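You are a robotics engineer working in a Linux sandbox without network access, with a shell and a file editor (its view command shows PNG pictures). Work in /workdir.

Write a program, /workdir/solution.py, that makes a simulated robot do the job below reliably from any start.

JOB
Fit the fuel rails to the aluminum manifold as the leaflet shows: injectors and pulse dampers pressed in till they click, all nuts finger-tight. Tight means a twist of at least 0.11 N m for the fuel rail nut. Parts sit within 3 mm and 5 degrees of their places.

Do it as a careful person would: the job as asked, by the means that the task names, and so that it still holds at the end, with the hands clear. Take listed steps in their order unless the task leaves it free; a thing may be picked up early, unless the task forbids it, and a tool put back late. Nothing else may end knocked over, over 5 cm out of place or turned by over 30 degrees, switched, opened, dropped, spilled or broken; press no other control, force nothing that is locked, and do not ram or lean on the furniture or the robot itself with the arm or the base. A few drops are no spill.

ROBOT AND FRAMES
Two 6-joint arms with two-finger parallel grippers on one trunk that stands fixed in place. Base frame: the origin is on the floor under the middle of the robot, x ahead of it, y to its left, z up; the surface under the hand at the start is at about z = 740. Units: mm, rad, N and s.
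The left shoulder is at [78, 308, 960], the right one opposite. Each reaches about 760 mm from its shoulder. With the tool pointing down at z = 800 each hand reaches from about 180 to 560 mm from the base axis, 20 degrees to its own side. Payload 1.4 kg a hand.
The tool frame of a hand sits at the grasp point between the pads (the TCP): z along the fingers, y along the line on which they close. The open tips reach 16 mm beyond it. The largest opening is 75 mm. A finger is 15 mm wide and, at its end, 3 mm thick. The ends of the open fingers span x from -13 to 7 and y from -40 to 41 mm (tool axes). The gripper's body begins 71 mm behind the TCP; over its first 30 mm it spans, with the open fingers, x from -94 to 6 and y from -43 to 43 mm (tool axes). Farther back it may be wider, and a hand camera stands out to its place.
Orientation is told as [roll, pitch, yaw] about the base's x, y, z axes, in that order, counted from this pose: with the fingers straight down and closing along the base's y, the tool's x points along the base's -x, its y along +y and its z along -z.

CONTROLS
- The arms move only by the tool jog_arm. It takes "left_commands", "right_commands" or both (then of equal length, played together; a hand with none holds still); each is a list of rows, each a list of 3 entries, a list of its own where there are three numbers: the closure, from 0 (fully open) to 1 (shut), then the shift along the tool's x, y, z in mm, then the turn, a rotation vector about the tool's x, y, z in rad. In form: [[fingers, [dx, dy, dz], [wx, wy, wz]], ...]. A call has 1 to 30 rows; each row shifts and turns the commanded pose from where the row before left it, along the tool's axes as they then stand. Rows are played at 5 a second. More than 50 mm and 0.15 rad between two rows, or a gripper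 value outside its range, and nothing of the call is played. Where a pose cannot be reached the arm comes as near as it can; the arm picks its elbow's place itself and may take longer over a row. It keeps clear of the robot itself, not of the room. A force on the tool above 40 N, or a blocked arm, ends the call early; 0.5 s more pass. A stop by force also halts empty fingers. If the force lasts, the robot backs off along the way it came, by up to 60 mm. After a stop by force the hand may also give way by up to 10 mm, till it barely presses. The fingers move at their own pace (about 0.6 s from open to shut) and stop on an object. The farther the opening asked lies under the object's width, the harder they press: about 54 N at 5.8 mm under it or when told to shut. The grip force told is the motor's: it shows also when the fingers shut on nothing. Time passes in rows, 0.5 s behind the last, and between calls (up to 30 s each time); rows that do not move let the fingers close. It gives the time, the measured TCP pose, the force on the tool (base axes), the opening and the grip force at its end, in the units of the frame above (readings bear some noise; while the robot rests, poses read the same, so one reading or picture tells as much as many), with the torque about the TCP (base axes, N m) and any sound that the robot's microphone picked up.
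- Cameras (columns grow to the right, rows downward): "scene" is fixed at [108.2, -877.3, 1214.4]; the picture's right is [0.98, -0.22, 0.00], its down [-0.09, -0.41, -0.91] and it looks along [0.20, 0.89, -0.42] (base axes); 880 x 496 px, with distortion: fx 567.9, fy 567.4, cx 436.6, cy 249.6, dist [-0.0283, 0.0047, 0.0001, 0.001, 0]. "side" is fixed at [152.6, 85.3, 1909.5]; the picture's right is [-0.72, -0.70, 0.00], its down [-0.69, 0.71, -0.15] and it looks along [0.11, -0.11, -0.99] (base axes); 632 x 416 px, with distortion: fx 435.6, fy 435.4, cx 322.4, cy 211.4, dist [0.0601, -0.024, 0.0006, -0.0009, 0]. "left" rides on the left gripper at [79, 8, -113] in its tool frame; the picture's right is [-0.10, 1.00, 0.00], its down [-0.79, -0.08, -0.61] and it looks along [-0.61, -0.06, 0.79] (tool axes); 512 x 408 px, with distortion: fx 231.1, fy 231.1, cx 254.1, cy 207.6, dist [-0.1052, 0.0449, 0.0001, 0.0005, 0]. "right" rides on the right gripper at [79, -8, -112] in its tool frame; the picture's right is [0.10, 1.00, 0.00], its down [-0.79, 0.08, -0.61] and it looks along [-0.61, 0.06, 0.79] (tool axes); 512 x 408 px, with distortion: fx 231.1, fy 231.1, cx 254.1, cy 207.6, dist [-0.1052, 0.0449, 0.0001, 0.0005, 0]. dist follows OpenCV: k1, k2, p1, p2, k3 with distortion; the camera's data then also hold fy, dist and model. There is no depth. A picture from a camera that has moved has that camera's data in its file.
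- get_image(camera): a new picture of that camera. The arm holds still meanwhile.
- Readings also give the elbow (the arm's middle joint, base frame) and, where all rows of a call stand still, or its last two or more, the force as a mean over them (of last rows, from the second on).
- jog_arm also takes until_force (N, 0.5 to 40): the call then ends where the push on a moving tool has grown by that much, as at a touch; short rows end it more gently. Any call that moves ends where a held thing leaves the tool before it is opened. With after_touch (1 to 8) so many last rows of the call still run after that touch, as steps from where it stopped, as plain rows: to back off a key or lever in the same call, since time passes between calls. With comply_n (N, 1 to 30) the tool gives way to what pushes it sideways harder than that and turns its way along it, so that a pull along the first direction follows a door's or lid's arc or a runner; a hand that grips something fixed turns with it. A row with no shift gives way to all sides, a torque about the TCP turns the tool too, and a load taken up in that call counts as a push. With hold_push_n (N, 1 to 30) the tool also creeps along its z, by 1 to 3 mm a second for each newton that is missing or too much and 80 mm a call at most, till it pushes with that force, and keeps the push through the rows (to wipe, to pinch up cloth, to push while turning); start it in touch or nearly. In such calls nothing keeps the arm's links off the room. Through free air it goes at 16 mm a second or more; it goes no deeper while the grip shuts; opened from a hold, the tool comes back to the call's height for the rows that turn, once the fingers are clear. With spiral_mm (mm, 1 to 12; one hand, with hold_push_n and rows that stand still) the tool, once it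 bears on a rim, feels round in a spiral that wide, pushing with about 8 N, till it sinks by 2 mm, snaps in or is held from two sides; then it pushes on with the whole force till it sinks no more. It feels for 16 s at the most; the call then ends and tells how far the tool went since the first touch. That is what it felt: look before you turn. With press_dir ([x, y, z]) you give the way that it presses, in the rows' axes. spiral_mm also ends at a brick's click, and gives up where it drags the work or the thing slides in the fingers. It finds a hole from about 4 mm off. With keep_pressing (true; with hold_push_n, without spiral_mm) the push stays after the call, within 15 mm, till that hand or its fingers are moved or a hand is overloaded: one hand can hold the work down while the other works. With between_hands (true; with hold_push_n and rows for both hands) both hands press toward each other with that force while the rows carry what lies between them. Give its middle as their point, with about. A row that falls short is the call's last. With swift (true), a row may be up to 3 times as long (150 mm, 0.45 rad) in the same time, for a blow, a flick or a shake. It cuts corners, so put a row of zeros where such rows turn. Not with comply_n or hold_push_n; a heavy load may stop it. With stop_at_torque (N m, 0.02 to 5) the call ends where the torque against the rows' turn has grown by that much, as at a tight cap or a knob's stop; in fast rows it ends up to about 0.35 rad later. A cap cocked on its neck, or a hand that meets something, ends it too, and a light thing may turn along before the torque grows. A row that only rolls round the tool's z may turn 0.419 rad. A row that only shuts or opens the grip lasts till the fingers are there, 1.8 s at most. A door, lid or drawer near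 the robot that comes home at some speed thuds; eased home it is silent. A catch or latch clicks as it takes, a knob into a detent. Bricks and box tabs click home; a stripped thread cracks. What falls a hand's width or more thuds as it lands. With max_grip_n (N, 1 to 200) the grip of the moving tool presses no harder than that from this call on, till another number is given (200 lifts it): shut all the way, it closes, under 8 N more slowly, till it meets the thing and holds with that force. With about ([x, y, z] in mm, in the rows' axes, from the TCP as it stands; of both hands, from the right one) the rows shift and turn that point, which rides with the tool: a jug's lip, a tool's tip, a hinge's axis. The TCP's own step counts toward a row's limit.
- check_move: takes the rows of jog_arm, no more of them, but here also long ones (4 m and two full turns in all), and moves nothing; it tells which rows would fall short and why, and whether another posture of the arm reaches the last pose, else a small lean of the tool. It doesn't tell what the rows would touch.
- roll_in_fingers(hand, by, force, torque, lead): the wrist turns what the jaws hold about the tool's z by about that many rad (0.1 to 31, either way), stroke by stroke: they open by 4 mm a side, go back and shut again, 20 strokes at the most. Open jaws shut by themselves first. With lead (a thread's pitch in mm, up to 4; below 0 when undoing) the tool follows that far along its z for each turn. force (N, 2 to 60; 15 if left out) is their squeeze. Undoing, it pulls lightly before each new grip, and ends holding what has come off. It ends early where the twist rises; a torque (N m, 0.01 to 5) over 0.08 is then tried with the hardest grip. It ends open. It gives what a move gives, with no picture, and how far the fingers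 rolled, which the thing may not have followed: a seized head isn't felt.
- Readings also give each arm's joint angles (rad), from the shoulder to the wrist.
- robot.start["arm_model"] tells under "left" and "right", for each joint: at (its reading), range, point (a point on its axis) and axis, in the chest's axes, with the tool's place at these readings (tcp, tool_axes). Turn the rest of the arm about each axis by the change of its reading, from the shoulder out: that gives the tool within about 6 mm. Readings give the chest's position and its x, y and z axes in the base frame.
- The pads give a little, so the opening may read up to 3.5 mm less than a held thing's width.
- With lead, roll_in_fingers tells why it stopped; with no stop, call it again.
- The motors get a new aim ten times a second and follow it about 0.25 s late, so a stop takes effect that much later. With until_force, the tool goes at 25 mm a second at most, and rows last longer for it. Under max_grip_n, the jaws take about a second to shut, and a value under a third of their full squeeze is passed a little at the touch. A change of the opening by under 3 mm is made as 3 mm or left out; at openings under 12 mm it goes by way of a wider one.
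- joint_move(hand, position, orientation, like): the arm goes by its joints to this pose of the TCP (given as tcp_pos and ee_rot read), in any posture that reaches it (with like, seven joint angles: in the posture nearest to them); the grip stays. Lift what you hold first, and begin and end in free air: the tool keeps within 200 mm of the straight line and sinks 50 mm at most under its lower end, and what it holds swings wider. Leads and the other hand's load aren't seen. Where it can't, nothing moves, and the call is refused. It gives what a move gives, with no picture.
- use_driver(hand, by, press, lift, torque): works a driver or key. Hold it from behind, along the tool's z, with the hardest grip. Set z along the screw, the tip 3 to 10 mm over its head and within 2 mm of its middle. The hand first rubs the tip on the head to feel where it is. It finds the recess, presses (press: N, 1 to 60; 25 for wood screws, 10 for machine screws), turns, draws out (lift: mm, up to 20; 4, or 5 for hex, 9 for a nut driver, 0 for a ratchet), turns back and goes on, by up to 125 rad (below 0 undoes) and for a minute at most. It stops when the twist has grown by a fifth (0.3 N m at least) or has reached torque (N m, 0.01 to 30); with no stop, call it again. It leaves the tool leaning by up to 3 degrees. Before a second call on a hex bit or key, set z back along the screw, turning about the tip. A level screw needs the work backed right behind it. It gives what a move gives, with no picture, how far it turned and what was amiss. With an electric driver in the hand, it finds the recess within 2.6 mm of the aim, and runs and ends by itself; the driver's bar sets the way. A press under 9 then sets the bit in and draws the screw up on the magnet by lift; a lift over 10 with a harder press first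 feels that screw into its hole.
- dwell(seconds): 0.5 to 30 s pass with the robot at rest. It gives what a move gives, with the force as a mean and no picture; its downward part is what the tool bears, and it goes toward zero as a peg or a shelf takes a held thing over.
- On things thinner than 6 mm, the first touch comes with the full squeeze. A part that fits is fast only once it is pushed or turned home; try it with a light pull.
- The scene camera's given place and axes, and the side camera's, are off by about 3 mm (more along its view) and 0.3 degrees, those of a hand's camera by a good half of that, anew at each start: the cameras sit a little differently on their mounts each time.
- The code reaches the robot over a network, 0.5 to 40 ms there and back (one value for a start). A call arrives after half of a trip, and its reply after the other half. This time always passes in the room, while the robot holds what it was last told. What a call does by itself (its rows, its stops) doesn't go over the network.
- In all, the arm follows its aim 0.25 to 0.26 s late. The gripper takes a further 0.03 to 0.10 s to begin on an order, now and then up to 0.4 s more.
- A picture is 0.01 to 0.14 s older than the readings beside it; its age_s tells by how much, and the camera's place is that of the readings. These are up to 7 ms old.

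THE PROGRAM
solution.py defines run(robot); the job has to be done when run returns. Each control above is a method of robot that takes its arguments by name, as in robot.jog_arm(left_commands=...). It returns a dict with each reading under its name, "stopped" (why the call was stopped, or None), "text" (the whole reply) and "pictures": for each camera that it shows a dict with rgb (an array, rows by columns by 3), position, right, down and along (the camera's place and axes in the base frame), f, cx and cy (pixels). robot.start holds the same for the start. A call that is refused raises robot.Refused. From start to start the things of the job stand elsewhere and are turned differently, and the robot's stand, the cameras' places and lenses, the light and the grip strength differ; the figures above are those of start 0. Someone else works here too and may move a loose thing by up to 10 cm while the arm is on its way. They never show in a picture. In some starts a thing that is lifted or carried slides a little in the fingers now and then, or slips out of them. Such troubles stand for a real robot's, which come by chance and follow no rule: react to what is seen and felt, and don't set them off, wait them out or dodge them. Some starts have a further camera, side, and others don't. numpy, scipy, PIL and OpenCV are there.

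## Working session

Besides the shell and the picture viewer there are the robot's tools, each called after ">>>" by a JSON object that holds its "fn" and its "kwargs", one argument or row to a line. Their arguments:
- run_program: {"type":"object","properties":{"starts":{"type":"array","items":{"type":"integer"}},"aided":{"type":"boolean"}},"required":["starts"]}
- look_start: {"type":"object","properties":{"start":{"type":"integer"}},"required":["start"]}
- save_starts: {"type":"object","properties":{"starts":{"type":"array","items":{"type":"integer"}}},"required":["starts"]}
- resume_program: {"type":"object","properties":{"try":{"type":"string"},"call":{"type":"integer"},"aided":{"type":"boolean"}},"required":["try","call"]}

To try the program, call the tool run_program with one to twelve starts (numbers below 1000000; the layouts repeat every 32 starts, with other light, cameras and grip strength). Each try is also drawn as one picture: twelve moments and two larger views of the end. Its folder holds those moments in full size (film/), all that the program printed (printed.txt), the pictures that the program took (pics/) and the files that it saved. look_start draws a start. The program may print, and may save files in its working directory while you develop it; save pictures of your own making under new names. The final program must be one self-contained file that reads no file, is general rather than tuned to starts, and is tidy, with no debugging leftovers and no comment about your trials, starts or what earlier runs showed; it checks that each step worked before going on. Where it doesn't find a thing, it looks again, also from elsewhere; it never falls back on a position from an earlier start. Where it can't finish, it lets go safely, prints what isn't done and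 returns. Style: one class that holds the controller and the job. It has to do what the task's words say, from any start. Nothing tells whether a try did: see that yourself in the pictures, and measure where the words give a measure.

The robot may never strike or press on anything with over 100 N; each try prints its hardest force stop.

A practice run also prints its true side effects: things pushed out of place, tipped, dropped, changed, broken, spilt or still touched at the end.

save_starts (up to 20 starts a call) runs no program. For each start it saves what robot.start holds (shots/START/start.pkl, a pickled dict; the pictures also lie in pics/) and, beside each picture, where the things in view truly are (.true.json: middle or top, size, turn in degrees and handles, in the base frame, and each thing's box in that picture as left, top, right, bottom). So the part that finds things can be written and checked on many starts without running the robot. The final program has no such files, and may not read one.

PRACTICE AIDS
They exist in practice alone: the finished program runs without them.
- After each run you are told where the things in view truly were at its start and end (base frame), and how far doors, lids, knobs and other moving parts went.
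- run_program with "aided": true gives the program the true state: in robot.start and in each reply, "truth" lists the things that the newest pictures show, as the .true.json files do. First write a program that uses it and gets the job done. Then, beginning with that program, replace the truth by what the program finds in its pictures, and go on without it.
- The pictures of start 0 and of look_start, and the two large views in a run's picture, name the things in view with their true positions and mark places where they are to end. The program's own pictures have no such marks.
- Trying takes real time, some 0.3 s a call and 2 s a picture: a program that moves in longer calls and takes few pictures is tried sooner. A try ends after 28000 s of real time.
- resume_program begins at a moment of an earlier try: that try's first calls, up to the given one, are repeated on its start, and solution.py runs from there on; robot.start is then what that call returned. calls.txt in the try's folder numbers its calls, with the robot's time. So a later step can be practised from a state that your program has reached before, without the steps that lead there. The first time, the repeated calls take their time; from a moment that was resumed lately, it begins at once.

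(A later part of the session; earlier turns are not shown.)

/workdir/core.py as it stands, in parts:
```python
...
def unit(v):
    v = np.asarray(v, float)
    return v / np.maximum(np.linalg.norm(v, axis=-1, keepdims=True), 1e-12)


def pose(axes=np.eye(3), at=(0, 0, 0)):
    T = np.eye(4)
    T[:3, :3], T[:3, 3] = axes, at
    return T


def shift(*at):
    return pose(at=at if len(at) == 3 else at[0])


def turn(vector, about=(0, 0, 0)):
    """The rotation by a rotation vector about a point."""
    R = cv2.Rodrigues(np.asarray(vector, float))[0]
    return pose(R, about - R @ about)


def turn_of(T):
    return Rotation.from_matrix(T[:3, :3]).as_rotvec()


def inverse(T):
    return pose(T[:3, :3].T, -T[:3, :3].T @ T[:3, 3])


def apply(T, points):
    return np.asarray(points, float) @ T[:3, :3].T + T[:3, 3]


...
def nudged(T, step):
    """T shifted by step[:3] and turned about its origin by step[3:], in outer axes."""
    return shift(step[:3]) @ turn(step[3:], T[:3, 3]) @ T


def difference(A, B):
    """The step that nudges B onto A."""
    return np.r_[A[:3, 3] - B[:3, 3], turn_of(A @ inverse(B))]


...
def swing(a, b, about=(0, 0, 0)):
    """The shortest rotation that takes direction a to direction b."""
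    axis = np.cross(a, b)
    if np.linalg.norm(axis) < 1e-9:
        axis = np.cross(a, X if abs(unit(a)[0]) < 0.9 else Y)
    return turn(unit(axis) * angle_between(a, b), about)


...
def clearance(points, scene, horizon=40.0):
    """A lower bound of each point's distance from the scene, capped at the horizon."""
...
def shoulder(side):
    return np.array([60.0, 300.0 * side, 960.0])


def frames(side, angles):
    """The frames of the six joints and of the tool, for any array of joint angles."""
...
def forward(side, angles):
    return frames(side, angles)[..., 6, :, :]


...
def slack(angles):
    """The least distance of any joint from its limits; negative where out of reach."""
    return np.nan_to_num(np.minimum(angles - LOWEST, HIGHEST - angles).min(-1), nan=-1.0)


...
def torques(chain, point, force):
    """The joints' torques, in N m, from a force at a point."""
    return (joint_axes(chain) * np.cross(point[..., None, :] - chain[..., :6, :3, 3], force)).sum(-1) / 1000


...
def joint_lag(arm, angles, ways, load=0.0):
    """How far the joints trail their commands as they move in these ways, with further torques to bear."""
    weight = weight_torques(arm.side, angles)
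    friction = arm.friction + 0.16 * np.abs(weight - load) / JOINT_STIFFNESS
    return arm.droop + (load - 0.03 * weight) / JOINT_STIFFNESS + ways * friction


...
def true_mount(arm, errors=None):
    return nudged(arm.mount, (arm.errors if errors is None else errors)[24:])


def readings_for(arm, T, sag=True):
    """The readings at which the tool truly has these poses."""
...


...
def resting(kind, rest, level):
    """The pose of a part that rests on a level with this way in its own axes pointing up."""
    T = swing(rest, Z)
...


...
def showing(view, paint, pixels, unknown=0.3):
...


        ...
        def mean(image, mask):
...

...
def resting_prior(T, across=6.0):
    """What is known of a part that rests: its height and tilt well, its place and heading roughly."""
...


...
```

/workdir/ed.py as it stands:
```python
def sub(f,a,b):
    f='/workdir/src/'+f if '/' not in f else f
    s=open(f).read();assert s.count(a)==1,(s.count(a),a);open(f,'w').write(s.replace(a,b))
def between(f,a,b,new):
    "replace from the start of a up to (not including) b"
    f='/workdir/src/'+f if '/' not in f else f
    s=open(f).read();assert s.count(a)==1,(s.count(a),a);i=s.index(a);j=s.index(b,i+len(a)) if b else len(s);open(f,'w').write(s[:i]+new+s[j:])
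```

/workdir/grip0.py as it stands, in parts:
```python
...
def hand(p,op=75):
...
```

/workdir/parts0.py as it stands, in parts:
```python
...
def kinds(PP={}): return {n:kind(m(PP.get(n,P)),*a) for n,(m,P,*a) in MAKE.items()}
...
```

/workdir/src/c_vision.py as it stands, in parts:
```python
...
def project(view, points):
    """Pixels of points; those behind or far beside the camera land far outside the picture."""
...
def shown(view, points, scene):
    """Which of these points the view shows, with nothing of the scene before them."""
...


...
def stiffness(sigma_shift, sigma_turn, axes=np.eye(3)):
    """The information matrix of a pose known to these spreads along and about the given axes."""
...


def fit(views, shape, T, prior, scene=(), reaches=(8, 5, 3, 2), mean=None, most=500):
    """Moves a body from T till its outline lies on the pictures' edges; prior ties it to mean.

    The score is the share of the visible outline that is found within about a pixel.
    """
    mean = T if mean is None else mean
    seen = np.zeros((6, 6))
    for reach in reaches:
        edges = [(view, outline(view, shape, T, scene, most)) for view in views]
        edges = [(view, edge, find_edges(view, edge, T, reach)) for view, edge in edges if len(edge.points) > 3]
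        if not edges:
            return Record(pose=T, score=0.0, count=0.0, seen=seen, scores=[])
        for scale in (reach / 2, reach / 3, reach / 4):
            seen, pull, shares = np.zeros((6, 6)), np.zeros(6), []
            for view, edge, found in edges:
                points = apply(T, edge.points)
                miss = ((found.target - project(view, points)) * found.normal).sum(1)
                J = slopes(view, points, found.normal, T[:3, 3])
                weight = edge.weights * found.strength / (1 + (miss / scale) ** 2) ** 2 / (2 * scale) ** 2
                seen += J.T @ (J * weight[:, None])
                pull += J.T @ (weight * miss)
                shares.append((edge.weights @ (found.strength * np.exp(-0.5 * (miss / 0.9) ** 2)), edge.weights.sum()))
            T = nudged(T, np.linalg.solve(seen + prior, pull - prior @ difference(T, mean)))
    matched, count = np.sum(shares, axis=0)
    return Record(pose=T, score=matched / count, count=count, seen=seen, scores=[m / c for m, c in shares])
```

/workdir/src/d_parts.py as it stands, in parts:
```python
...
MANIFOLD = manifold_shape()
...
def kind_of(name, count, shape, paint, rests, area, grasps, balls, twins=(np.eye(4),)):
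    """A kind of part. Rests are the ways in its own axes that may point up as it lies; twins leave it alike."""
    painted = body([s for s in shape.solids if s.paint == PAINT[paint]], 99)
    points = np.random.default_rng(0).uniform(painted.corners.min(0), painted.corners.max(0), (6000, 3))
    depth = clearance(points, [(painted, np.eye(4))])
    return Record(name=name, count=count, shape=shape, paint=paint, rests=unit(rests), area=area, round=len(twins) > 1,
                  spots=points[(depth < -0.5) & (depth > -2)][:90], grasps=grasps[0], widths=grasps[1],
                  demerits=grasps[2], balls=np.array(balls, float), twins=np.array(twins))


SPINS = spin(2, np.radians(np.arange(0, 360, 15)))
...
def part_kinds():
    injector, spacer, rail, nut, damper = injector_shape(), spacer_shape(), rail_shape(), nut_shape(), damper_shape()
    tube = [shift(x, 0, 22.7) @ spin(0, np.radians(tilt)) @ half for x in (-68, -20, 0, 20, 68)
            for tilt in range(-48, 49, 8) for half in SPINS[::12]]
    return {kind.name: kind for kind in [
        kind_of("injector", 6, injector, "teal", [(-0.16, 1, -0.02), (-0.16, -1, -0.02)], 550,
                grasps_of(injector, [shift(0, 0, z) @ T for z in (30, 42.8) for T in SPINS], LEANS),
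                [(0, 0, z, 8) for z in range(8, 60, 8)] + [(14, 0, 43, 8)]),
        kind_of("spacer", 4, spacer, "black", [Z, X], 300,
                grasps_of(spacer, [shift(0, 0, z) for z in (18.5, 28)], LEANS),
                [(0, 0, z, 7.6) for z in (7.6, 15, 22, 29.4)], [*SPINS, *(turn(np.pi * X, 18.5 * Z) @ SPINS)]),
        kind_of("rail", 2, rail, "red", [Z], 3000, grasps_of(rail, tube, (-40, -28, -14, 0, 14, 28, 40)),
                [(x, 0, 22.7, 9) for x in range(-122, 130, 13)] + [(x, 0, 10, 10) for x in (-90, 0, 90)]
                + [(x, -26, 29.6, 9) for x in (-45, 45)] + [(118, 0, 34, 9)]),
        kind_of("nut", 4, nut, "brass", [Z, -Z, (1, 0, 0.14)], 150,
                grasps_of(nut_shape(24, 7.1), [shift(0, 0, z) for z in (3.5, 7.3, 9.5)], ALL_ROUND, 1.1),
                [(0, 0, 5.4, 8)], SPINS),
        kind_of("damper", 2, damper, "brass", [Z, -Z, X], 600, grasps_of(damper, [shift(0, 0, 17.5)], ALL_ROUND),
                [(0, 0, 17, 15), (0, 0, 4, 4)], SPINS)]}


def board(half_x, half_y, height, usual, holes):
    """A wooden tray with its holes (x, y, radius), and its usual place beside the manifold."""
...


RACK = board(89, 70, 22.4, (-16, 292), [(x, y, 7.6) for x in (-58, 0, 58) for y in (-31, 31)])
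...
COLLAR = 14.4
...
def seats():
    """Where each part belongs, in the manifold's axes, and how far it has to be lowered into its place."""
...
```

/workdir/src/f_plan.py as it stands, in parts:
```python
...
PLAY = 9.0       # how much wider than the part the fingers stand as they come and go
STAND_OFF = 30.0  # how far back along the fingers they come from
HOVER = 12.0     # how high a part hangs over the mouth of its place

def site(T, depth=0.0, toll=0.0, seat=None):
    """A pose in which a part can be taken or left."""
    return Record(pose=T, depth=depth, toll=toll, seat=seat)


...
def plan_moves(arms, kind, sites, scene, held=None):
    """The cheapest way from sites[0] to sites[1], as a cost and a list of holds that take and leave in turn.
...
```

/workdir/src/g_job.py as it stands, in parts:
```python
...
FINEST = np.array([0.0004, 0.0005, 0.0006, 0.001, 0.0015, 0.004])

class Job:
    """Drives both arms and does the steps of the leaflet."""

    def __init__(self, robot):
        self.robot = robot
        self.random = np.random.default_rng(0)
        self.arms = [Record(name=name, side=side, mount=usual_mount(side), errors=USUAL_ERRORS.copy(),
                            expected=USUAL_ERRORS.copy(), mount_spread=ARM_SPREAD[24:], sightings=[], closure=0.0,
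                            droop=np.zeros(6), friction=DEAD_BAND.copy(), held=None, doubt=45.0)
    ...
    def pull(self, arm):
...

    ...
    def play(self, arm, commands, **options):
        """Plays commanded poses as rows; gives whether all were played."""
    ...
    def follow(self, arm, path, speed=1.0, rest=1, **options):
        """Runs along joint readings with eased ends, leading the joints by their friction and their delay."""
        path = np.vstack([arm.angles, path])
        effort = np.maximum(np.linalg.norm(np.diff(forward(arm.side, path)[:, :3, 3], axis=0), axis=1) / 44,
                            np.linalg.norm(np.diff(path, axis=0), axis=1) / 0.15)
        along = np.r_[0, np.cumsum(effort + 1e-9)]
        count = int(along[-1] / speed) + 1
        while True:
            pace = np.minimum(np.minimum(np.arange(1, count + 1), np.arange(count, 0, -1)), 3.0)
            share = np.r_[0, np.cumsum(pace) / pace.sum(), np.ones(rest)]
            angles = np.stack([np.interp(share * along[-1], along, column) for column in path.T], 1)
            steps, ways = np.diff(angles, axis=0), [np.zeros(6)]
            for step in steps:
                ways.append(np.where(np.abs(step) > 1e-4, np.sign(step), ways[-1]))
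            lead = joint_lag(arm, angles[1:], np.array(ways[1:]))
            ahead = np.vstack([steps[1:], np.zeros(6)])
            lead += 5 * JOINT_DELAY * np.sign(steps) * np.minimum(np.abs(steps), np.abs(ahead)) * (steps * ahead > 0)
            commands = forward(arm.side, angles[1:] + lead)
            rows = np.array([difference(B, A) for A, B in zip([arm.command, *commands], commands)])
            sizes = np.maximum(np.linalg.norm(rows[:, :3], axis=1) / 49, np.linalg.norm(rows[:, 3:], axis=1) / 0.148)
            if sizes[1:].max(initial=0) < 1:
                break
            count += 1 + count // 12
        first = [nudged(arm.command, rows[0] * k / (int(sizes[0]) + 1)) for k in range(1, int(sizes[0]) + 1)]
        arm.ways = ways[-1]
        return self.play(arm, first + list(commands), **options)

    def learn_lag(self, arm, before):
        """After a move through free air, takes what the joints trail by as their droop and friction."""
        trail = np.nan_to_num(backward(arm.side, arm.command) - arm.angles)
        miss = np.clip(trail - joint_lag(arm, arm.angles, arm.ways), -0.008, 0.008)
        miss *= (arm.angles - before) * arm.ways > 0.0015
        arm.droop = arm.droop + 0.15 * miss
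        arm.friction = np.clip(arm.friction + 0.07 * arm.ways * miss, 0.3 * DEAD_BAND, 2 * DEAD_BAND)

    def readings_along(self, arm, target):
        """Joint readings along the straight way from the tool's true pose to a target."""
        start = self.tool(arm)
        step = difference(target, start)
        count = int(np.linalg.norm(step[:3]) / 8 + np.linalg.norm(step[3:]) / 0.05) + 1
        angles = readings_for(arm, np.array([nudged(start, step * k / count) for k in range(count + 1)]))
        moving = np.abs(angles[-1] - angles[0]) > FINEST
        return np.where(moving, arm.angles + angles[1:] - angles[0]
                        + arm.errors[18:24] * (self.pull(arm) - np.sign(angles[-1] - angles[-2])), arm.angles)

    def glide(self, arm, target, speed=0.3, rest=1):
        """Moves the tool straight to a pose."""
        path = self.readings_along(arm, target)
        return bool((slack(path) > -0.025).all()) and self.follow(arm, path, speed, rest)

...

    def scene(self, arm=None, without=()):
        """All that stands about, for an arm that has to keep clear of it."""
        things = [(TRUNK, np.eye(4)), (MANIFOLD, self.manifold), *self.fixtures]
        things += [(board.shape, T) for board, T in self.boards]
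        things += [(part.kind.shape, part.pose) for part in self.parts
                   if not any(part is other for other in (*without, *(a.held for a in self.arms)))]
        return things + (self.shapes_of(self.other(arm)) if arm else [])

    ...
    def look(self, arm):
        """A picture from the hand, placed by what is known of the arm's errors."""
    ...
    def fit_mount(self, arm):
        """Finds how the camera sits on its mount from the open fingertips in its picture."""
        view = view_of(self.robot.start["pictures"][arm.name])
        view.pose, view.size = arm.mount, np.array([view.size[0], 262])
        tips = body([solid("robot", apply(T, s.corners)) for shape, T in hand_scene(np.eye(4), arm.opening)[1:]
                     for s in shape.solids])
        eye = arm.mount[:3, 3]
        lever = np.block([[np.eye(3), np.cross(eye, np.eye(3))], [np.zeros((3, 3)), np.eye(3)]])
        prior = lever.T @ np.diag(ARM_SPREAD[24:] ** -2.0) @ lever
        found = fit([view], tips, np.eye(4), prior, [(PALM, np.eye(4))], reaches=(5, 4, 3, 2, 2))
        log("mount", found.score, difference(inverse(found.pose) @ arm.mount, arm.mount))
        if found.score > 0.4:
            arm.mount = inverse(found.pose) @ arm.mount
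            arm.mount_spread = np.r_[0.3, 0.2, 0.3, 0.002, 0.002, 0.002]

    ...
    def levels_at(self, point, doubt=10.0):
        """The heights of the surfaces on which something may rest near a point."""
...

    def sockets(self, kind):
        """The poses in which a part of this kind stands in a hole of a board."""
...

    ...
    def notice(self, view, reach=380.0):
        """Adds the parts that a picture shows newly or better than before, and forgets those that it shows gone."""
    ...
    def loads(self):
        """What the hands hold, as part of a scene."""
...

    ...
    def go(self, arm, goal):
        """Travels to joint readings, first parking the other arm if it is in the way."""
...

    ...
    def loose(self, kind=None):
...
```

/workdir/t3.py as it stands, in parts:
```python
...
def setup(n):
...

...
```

```bash
cd /workdir && export OMP_NUM_THREADS=1 && python - <<'E'
from ed import *
sub('c_vision.py','def fit(','''def pivoted(prior, lever):
    """The same knowledge of a pose, given about a point that lies at lever from the pose's origin."""
    carry = np.block([[np.eye(3), np.cross(lever, np.eye(3))], [np.zeros((3, 3)), np.eye(3)]])
    return carry.T @ prior @ carry


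def fit(''')
between('g_job.py','        eye = arm.mount[:3, 3]\n','        found = fit([view], tips','''        prior = pivoted(np.diag(ARM_SPREAD[24:] ** -2.0), arm.mount[:3, 3])
''')
between('g_job.py','    def glide(','    def scene(','''    def glide(self, arm, *targets, speed=0.3, rest=1):
        """Moves the tool along straight lines through these poses."""
        path = self.readings_along(arm, targets)
        return bool((slack(path) > -0.025).all()) and self.follow(arm, path, speed, rest)

    def settle(self, arm, target, tolerance=0.7, point=(0, 0, 0), tries=6, via=()):
        """Glides to a pose through free air and corrects till a point of the tool is within tolerance."""
        for attempt in range(tries):
            before = arm.angles
            if not self.glide(arm, *(() if attempt else via), target):
                return False
            self.learn_lag(arm, before)
            tool = self.tool(arm)
            miss = (apply(target, point) - apply(tool, point)) * [1, 1, 0.5]
            if np.linalg.norm(miss) < tolerance * (1 + 0.12 * attempt) and np.linalg.norm(difference(target, tool)[3:]) < 0.02:
                break
        log("      settle", attempt + 1, miss * [1, 1, 2])
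        return True

    def bear(self, arm, goals, forces, point=(0, 0, 0), **options):
        """Row by row, commands the tool to stand at the goals and push with the forces at one of its points."""
        angles = readings_for(arm, np.array(goals))
        chain = frames(arm.side, angles)
        load = torques(chain, chain[:, 6, :3] @ np.r_[point, 1], np.array(forces, float)[:, None])
        commands = forward(arm.side, angles + joint_lag(arm, angles, 0.0, load))
        return self.play(arm, in_reach_steps(arm.command, commands), **options)

    def grip(self, arm, opening, **options):
        arm.closure = float(np.clip(1 - opening / WIDEST, 0, 1))
        return self.play(arm, [arm.command] * 2, **options)

''')
between('g_job.py','    def readings_along(','    def glide(','''    def readings_along(self, arm, targets):
        """Joint readings along straight lines from the tool's true pose through the targets."""
        poses = [self.tool(arm)]
        for target in targets:
            start, step = poses[-1], difference(target, poses[-1])
            count = int(np.linalg.norm(step[:3]) / 8 + np.linalg.norm(step[3:]) / 0.05) + 1
            poses += [nudged(start, step * k / count) for k in range(1, count + 1)]
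        angles = readings_for(arm, np.array(poses))
        still = np.abs(angles - angles[0]).max(0) < FINEST
        return np.where(still, arm.angles, arm.angles + angles[1:] - angles[0]
                        + arm.errors[18:24] * (self.pull(arm) - np.sign(angles[-1] - angles[-2])))

''')
between('g_job.py','            rows = np.array([difference(B, A) for A, B in zip([arm.command','    def learn_lag','''            if len(in_reach_steps(commands[0], commands[1:])) < len(commands):
                break
            count += 1 + count // 12
        arm.ways = ways[-1]
        return self.play(arm, in_reach_steps(arm.command, commands), **options)

''')
sub('g_job.py','class Job:','''def in_reach_steps(start, poses):
    """The poses, with others put between wherever a step is too long for one row."""
    steps = [start]
    for T in poses:
        last, step = steps[-1], difference(T, steps[-1])
        count = int(max(np.linalg.norm(step[:3]) / 49, np.linalg.norm(step[3:]) / 0.148)) + 1
        steps += [nudged(last, step * k / count) for k in range(1, count + 1)]
    return steps[1:]


class Job:''')
open('src/h_hand.py','w').write('''
    # ----- Handling -----

    def stations(self, part, goal):
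        """The sites where a part can be set down to be taken anew."""
        kind, scene = part.kind, self.scene(without=[part])
        cells = np.array([(x, y, BENCH + 10.0) for x in range(230, 620, 15) for y in range(-540, 541, 15)])
        room = clearance(cells, scene, 90) - kind.shape.radius
        out = np.linalg.norm(cells[:, None, :2] - [shoulder(side)[:2] for side in SIDES.values()], axis=2)
        merit = np.minimum(room, 45) / 15 - np.abs(out.min(1) - 350) / 80 + 1.5 * (out.max(1) < 560)
        merit = np.where(room > 16, merit, -np.inf)
        sites = []
        for _ in range(3 if kind.name == "rail" else 9):
            if np.isinf(merit.max()):
                break
            spot = cells[merit.argmax()]
            merit[np.linalg.norm(cells - spot, axis=1) < 75] = -np.inf
            for rest, toll in zip(kind.rests, kind.tolls):
                T = resting(kind, rest, BENCH)
                T = shift(*-apply(T, kind.shape.middle)[:2], 0) @ T
                sites += [site(shift(*spot[:2], 0) @ yaw @ T, toll=toll)
                          for yaw in SPINS[:1 if kind.round and abs(rest[2]) > 0.9 else None:2]]
        for T in self.sockets(kind) if kind.name == "injector" else ():
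            if clearance(apply(T, [(0, 0, 30)]), scene, 30)[0] > 10:
                sites += [site(T @ yaw, COLLAR, 1.0, RACK) for yaw in SPINS[::2]]
        return sites

    def depth_of(self, part):
        """How far a loose part has to be lifted to be out of the hole that it stands in."""
        point = apply(part.pose, part.kind.shape.corners)
        point = point[point[:, 2].argmin()]
        return max(max(self.levels_at(point, 0)) - point[2], 0.0)

    def plan(self, part, seat, arm=None):
        """The cost and the holds that bring a part to a seat, from where it lies or from the hand of an arm."""
        sites = [site(part.pose, self.depth_of(part)), site(self.manifold @ seat.place, seat.depth, anchor=seat)]
        held = arm and (self.arms.index(arm) if False else int(arm is self.arms[1]), arm.grasp, arm.opening)
        scene = self.scene(without=[part])
        cost, holds = plan_moves(self.arms, part.kind, sites, scene, held)
        if cost > (5 if arm else 9):
            cost, holds = plan_moves(self.arms, part.kind, sites + self.stations(part, seat), scene, held)
        return cost, holds

    def confirm(self, part, view):
        """Refines a resting part's pose from a near picture; gives the small move that it made, or None."""
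        kind, scene = part.kind, self.scene(without=[part])
        found = fit([view], kind.shape, part.pose, resting_prior(part.pose), scene, (10, 7, 5, 3, 2, 2), most=300)
        spots = apply(found.pose, kind.spots)
        spots = spots[shown(view, spots, scene)]
        merit = found.score * showing(view, kind.paint, project(view, spots[None])).mean() if len(spots) > 8 else 0
        old, new = apply(part.pose, kind.shape.middle), apply(found.pose, kind.shape.middle)
        log("   confirm", kind.name, round(merit, 2), new - old)
        DEBUG.append((view, kind, found))
        if merit < 0.4:
            return None
        twist = swing(part.pose[:3, 2], found.pose[:3, 2]) if kind.round else found.pose @ inverse(part.pose)
        yaw = 0 if kind.round and abs(part.pose[2, 2]) > 0.9 else turn_of(twist)[2]
        move = shift(new - old) @ turn(yaw * Z, old)
        part.pose = move @ part.pose
        return move

    def measure_grasp(self, arm, view, doubt=1.0):
        """Finds how the held part sits in the fingers; gives whether it is seen there."""
        kind, tool = arm.held.kind, view.pose @ inverse(true_mount(arm))
        T = tool @ inverse(arm.grasp)
        spread = np.array([2.5 * doubt, 0.7, 2.5 * doubt, 0.03, 0.1 * doubt, 0.03])
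        prior = stiffness(spread[:3], spread[3:], tool[:3, :3])
        own = T[:3, 2] if kind.name == "injector" else T[:3, 0] * (kind.name == "rail")
        turns = np.linalg.inv(prior[3:, 3:]) + np.outer(own, own) * (0.1 * doubt) ** 2
        prior[3:, 3:] = np.linalg.inv(turns)
        prior, best = pivoted(prior, tool[:3, 3] - T[:3, 3]), None
        for attempt in range(8):
            step = self.random.normal(0, 1.5 * spread) * (attempt > 0)
            guess = tool @ shift(step[:3]) @ turn(step[3:]) @ inverse(arm.grasp)
            found = fit([view], kind.shape, guess, prior, self.scene(), (8, 5, 3, 2, 2), mean=T, most=300)
            best = found if best is None or found.score > best.score else best
            if best.score > 0.55:
                break
        change = inverse(arm.grasp) @ inverse(best.pose) @ tool
        log("   grasp", attempt, round(best.score, 2), round(best.count), change[:3, 3], turn_of(change) * 57)
        DEBUG.append((view, kind, best))
        if best.score > 0.3:
            arm.grasp = inverse(best.pose) @ tool
        return best.score > 0.3

    def take(self, part, hold):
        """Picks a part up as planned; gives whether it is in the hand."""
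        arm, back = hold.arm, shift(0, 0, -STAND_OFF)
        arm.closure = 1 - (hold.width + PLAY) / WIDEST
        if not self.go(arm, readings_for(arm, hold.pose @ hold.grasp @ back)):
            return False
        view = self.look(arm)
        move = self.confirm(part, view)
        if move is None:
            part.worth = 0.1
            self.notice(view)
            return False
        target = move @ hold.pose @ hold.grasp
        if not self.settle(arm, target, 1.2, tries=3, via=[target @ shift(0, 0, -0.8 * STAND_OFF)]):
            return False
        miss = (inverse(target) @ self.tool(arm))[:3, 3]
        self.grip(arm, 0)
        log("   shut", round(arm.opening, 1), round(hold.width, 1), miss)
        if not -5 < arm.opening - hold.width < 2.5:
            self.let_go(arm, hold.width)
            return False
        arm.held, arm.grasp = part, hold.grasp @ shift(miss[0], 0, miss[2])
        lifted = shift(0, 0, hold.site.depth + HOVER) @ self.tool(arm)
        return self.glide(arm, lifted) and self.measure_grasp(arm, self.look(arm))

    def let_go(self, arm, width):
        """Opens the fingers and draws them back."""
        if arm.held:
            arm.held.pose, arm.held = self.tool(arm) @ inverse(arm.grasp), None
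        tool = self.tool(arm)
        self.grip(arm, width + PLAY)
        return self.glide(arm, tool @ shift(0, 0, -STAND_OFF))

    def anchor_seen(self, view, anchor):
        """How the picture shows the manifold or the board that a site belongs to moved from its listed pose."""
        if anchor is None:
            return np.eye(4)
        shape, T = next(((board.shape, T) for board, T in self.boards if board is anchor), (MANIFOLD, self.manifold))
        scene = [thing for thing in self.scene() if thing[0] is not shape] + self.loads()
        prior = stiffness([4, 4, 2], 0.01 if shape is MANIFOLD else 0.003)
        found = fit([view], shape, T, prior, scene, (8, 5, 3, 2, 2), most=900)
        log("   anchor", round(found.score, 2), round(found.count), difference(found.pose, T) * [1, 1, 1, 57, 57, 57])
        DEBUG.append((view, Record(shape=shape, name="anchor"), found))
        return found.pose @ inverse(T) if found.score > 0.35 and found.count > 25 else None

    def hover(self, hold):
        """Carries the held part to just above its site, and gives the pose there as the hand's camera sees it."""
        arm = hold.arm
        if not self.go(arm, readings_for(arm, shift(0, 0, hold.site.depth + HOVER) @ hold.pose @ arm.grasp)):
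            return None
        view = self.look(arm)
        move = self.anchor_seen(view, hold.site.anchor)
        return move @ hold.pose if self.measure_grasp(arm, view) and move is not None else None

    def leave(self, hold):
        """Sets the held part down at a station."""
        arm, part, place = hold.arm, hold.arm.held, self.hover(hold)
        if place is None:
            return False
        foot = inverse(arm.grasp)[:3, 3]
        if hold.site.depth:
            self.settle(arm, shift(0, 0, hold.site.depth + 2) @ place @ arm.grasp, 0.9, foot)
        self.glide(arm, shift(0, 0, -1.5) @ place @ arm.grasp, speed=0.15)
        log("   down", difference(self.tool(arm) @ inverse(arm.grasp), place) * [1, 1, 1, 57, 57, 57], arm.force)
        self.let_go(arm, hold.width)
        part.pose = place
        return True
''')
sub('h_hand.py','self.arms.index(arm) if False else ','')
sub('f_plan.py','def site(T, depth=0.0, toll=0.0, seat=None):','def site(T, depth=0.0, toll=0.0, anchor=None):')
sub('f_plan.py','toll=toll, seat=seat)','toll=toll, anchor=anchor)')
sub('d_parts.py','''    return Record(name=name, count=count, shape=shape, paint=paint, rests=unit(rests), area=area, round=len(twins) > 1,''','''    return Record(name=name, count=count, shape=shape, paint=paint, area=area, round=len(twins) > 1,
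                  rests=unit(np.array(rests)[:, :3]), tolls=np.array(rests)[:, 3],''')
sub('d_parts.py','[(-0.16, 1, -0.02), (-0.16, -1, -0.02)]','[(-0.16, 1, -0.02, 0), (-0.16, -1, -0.02, 0)]')
sub('d_parts.py','"black", [Z, X]','"black", [(0, 0, 1, 0), (1, 0, 0, 5)]')
sub('d_parts.py','"red", [Z]','"red", [(0, 0, 1, 0)]')
sub('d_parts.py','[Z, -Z, (1, 0, 0.14)]','[(0, 0, 1, 0), (0, 0, -1, 0), (1, 0, 0.14, 2)]')
sub('d_parts.py','[Z, -Z, X]','[(0, 0, 1, 2), (0, 0, -1, 0), (1, 0, 0, 3)]')
E
cat > t5.py <<'E'
from t3 import *
def tell(h):
    T=h.pose@h.grasp;a=h.site.anchor
    return f"{h.arm.name[0]}@{'rack' if a is RACK else 'seat' if a else ''}{h.pose[:2,3].round().astype(int)} t{np.degrees(np.arccos(np.clip(h.pose[2,2],-1,1))):.0f} l{np.degrees(np.arccos(-T[2,2])):.0f} w{h.width:.0f}"
if __name__=='__main__':
  for n in eval(sys.argv[1]):
    j,V=setup(n)
    for v in V: j.notice(v)
    for name,k in j.kinds.items():
        for s,p in zip(j.seats[name],j.loose(k)):
            t=time.time();c,H=j.plan(p,s);print(n,name,round(c,1),f'{time.time()-t:.1f}s',' | '.join(tell(h) for h in H))
            p.pose=j.manifold@s.place;p.seat=s
E
python t5.py 0,31 2>&1 | cut -c1-230
```

```text
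0 injector 10.0 0.9s l@[480 519] t91 l35 w30 | l@rack[326 376] t0 l57 w30 | l@rack[326 376] t0 l24 w29 | l@seat[466 -39] t0 l24 w29
0 injector inf 1.2s 
0 injector 10.1 0.6s l@[284 265] t91 l6 w30 | l@[281 508] t91 l6 w30 | l@[281 508] t91 l35 w30 | l@seat[466 141] t0 l57 w30
0 injector 10.0 0.9s l@[367 505] t91 l35 w30 | l@rack[326 376] t0 l57 w30 | l@rack[326 376] t0 l12 w16 | l@seat[334 -39] t0 l12 w16
0 injector 15.2 1.7s l@[564 266] t92 l6 w30 | l@[375 474] t91 l6 w30 | l@[375 474] t91 l35 w30 | l@rack[442 376] t0 l57 w30 | l@rack[442 376] t0 l24 w16 | l@seat[334  51] t0 l24 w16
0 spacer 3.7 0.5s r@[274 -20] t0 l40 w15 | r@seat[490   6] t0 l40 w15
0 spacer 3.7 0.1s r@[ 507 -247] t0 l40 w15 | r@seat[490  96] t0 l40 w15
0 spacer 3.7 0.2s l@[ 225 -273] t0 l40 w15 | l@seat[310   6] t0 l40 w15
0 rail 3.9 0.1s l@[224 201] t1 l34 w16 | l@seat[466  51] t0 l35 w16
0 rail 3.9 0.1s r@[ 243 -102] t1 l13 w16 | r@seat[334  51] t0 l14 w16
0 nut 4.8 0.2s r@[ 280 -394] t0 l24 w14 | r@seat[490   6] t0 l24 w14
0 nut 4.8 0.1s r@[ 314 -395] t0 l45 w14 | r@seat[490  96] t0 l45 w14
0 nut 4.6 2.4s r@[ 318 -248] t0 l0 w14 | r@seat[310   6] t0 l0 w14
0 nut 4.7 0.7s r@[ 336 -128] t0 l0 w14 | r@seat[310  96] t0 l0 w14
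0 damper 4.0 0.2s l@[ 446 -132] t0 l40 w30 | l@seat[466 169] t0 l40 w30
0 damper 4.0 0.2s r@[ 571 -101] t0 l33 w30 | r@seat[334 -67] t0 l33 w30
31 injector 10.2 0.4s l@[712 346] t91 l47 w30 | l@rack[484 361] t0 l45 w30 | l@rack[484 361] t0 l50 w29 | l@seat[624  10] t0 l50 w29
31 injector inf 0.2s 
31 injector 12.3 0.7s l@[437 406] t91 l35 w30 | l@rack[600 424] t0 l57 w30 | l@rack[600 424] t0 l57 w16 | l@seat[624 190] t0 l57 w16
31 injector 14.9 1.7s l@[443 324] t91 l6 w30 | l@[279 241] t91 l6 w30 | l@[279 241] t91 l35 w30 | l@rack[542 424] t0 l57 w30 | l@rack[542 424] t0 l24 w16 | l@seat[492  10] t0 l24 w16
31 injector inf 0.3s 
31 injector 14.9 1.7s l@[403 512] t91 l6 w30 | l@[279 241] t91 l6 w30 | l@[279 241] t91 l35 w30 | l@rack[542 424] t0 l57 w30 | l@rack[542 424] t0 l24 w16 | l@seat[492 190] t0 l24 w16
31 spacer 3.8 0.1s l@[389 172] t0 l50 w15 | l@seat[648  55] t0 l50 w15
31 spacer 7.5 0.7s r@[ 618 -356] t0 l40 w15 | r@[395 135] t0 l40 w15 | l@[395 135] t0 l40 w15 | l@seat[648 145] t0 l40 w15
31 spacer 4.1 0.1s r@[ 714 -143] t0 l50 w15 | r@seat[468  55] t0 l50 w15
31 rail 4.0 0.1s l@[369 350] t1 l28 w16 | l@seat[624 100] t0 l28 w16
31 rail 3.9 0.1s r@[400 -53] t1 l39 w16 | r@seat[492 100] t0 l40 w16
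31 nut 4.9 0.1s l@[331 136] t0 l45 w14 | l@seat[648  55] t0 l45 w14
31 nut 4.8 0.1s l@[341  -2] t0 l45 w14 | l@seat[648 145] t0 l45 w14
31 nut 4.9 0.2s r@[ 488 -204] t82 l49 w14 | r@seat[468  55] t0 l33 w14
31 nut 4.8 0.2s l@[ 481 -174] t82 l49 w14 | l@seat[468 145] t0 l33 w14
31 damper 10.5 0.6s r@[ 540 -326] t90 l45 w30 | r@[275 -90] t0 l45 w30 | l@[275 -90] t0 l33 w30 | l@seat[624 218] t0 l33 w30
31 damper 4.2 0.1s r@[ 656 -279] t0 l33 w30 | r@seat[492 -18] t0 l33 w30
```

```bash
cd /workdir; wc -l src/*.py; cat exp.py; cat spy.py; cat build.py; cat solution.py
```

```text
  197 src/a_geometry.py
  190 src/b_arm.py
  173 src/c_vision.py
  176 src/d_parts.py
  244 src/e_finder.py
  103 src/f_plan.py
  494 src/g_job.py
  152 src/h_hand.py
   21 src/z_dev.py
 1750 total
from spy import *
def run(robot):
    j=Job(Spy(robot));core.JOB[0]=j
    try:
        V=j.find_manifold()
        for v in V: v.wood=wood_tint(v)
        for a in j.arms: j.fit_mount(a);j.park(a)
        for a in j.arms: V+=j.calibrate(a)[::2];j.park(a)
        j.find_leaflet(V);del V
        log('SWEEP')
        for v in j.sweep(bench_cells(),25): pass
        checkpoint(j);log(time.process_time())
        a=j.arms[start_no()%2];rng=np.random.default_rng(1)
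        for p,lean in (((350,250*a.side,860),.2),((520,200*a.side,900),.7)):
            T=tool_at(p,heading(np.array(p)-shoulder(a.side)),lean,.4);j.travel(a,readings_for(a,T))
            for k in range(2):
                log('A');T2=nudged(T,np.r_[rng.normal(0,3,3),rng.normal(0,.02,3)]);j.settle(a,T2,.8)
                log('down');j.settle(a,shift(0,0,-15)@T2,.8);log('down');j.settle(a,shift(0,0,-30)@T2,.8)
    except Exception: traceback.print_exc()
    pickle.dump(core.LAGS,open('lags.pkl','wb'))
from dev import *
import core,os,traceback,re
cv2.setNumThreads(1)
STD=re.compile(r'^(clock|left_|right_|chest|left joints allow|right joints allow)|joints allow a turn')
class Spy:
    def __init__(s,robot,calls=0): s.robot=robot;s.start=robot.start;s.Refused=robot.Refused;s.calls=calls;s.truth=robot.start.get('truth')
    def __getattr__(s,name):
        def f(**k):
            s.calls+=1
            try: r=getattr(s.robot,name)(**k)
            except s.Refused as e: core.log('REFUSED',name,e);raise
            if r.get('truth'): s.truth=r['truth']
            t=' / '.join(l for l in r['text'].split('\n') if l.strip() and not STD.search(l))
            if name!='get_image' and t: core.log(name,r['stopped'],'>>',t[:420])
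            return r
        return f
class P(pickle.Pickler):
    def persistent_id(s,o): return s.ids.get(id(o))
def consts(j): return {**{'kind'+n:k for n,k in j.kinds.items()},'RACK':RACK,'TRAY':TRAY}
def checkpoint(j,tag=''):
    with open(f'state{j.robot.calls}.pkl','wb') as f:
        p=P(f);p.ids={id(o):n for n,o in consts(j).items()};p.dump({k:v for k,v in vars(j).items() if k not in('robot','kinds','reply')})
    core.log('CHECKPOINT',j.robot.calls,tag)
def restore(robot,run,call,cls=None):
    j=(cls or Job).__new__(cls or Job);j.kinds=part_kinds();u=pickle.Unpickler(open(f'/workdir/runs/{run}/state{call}.pkl','rb'));u.persistent_load=consts(j).get
    vars(j).update(u.load());j.reply={'clock':0};core.JOB[0]=j
    if robot is not None: j.robot=Spy(robot,call);j.reply=robot.start
    return j
def start_no(): return int(re.findall(r'start(\d+)',os.getcwd())[-1])
import glob,sys
src=''.join(open(f).read() for f in sorted(glob.glob('/workdir/src/*.py')))
open('/workdir/core.py','w').write(src)
import sys,os
os.environ['OMP_NUM_THREADS']='1';os.environ['OPENBLAS_NUM_THREADS']='1'
sys.path.insert(0,'/workdir')
def run(robot):
    sys.stdout=sys.stderr=open('out.txt','w')
    g={};exec(open('/workdir/exp.py').read(),g);g['run'](robot)
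```

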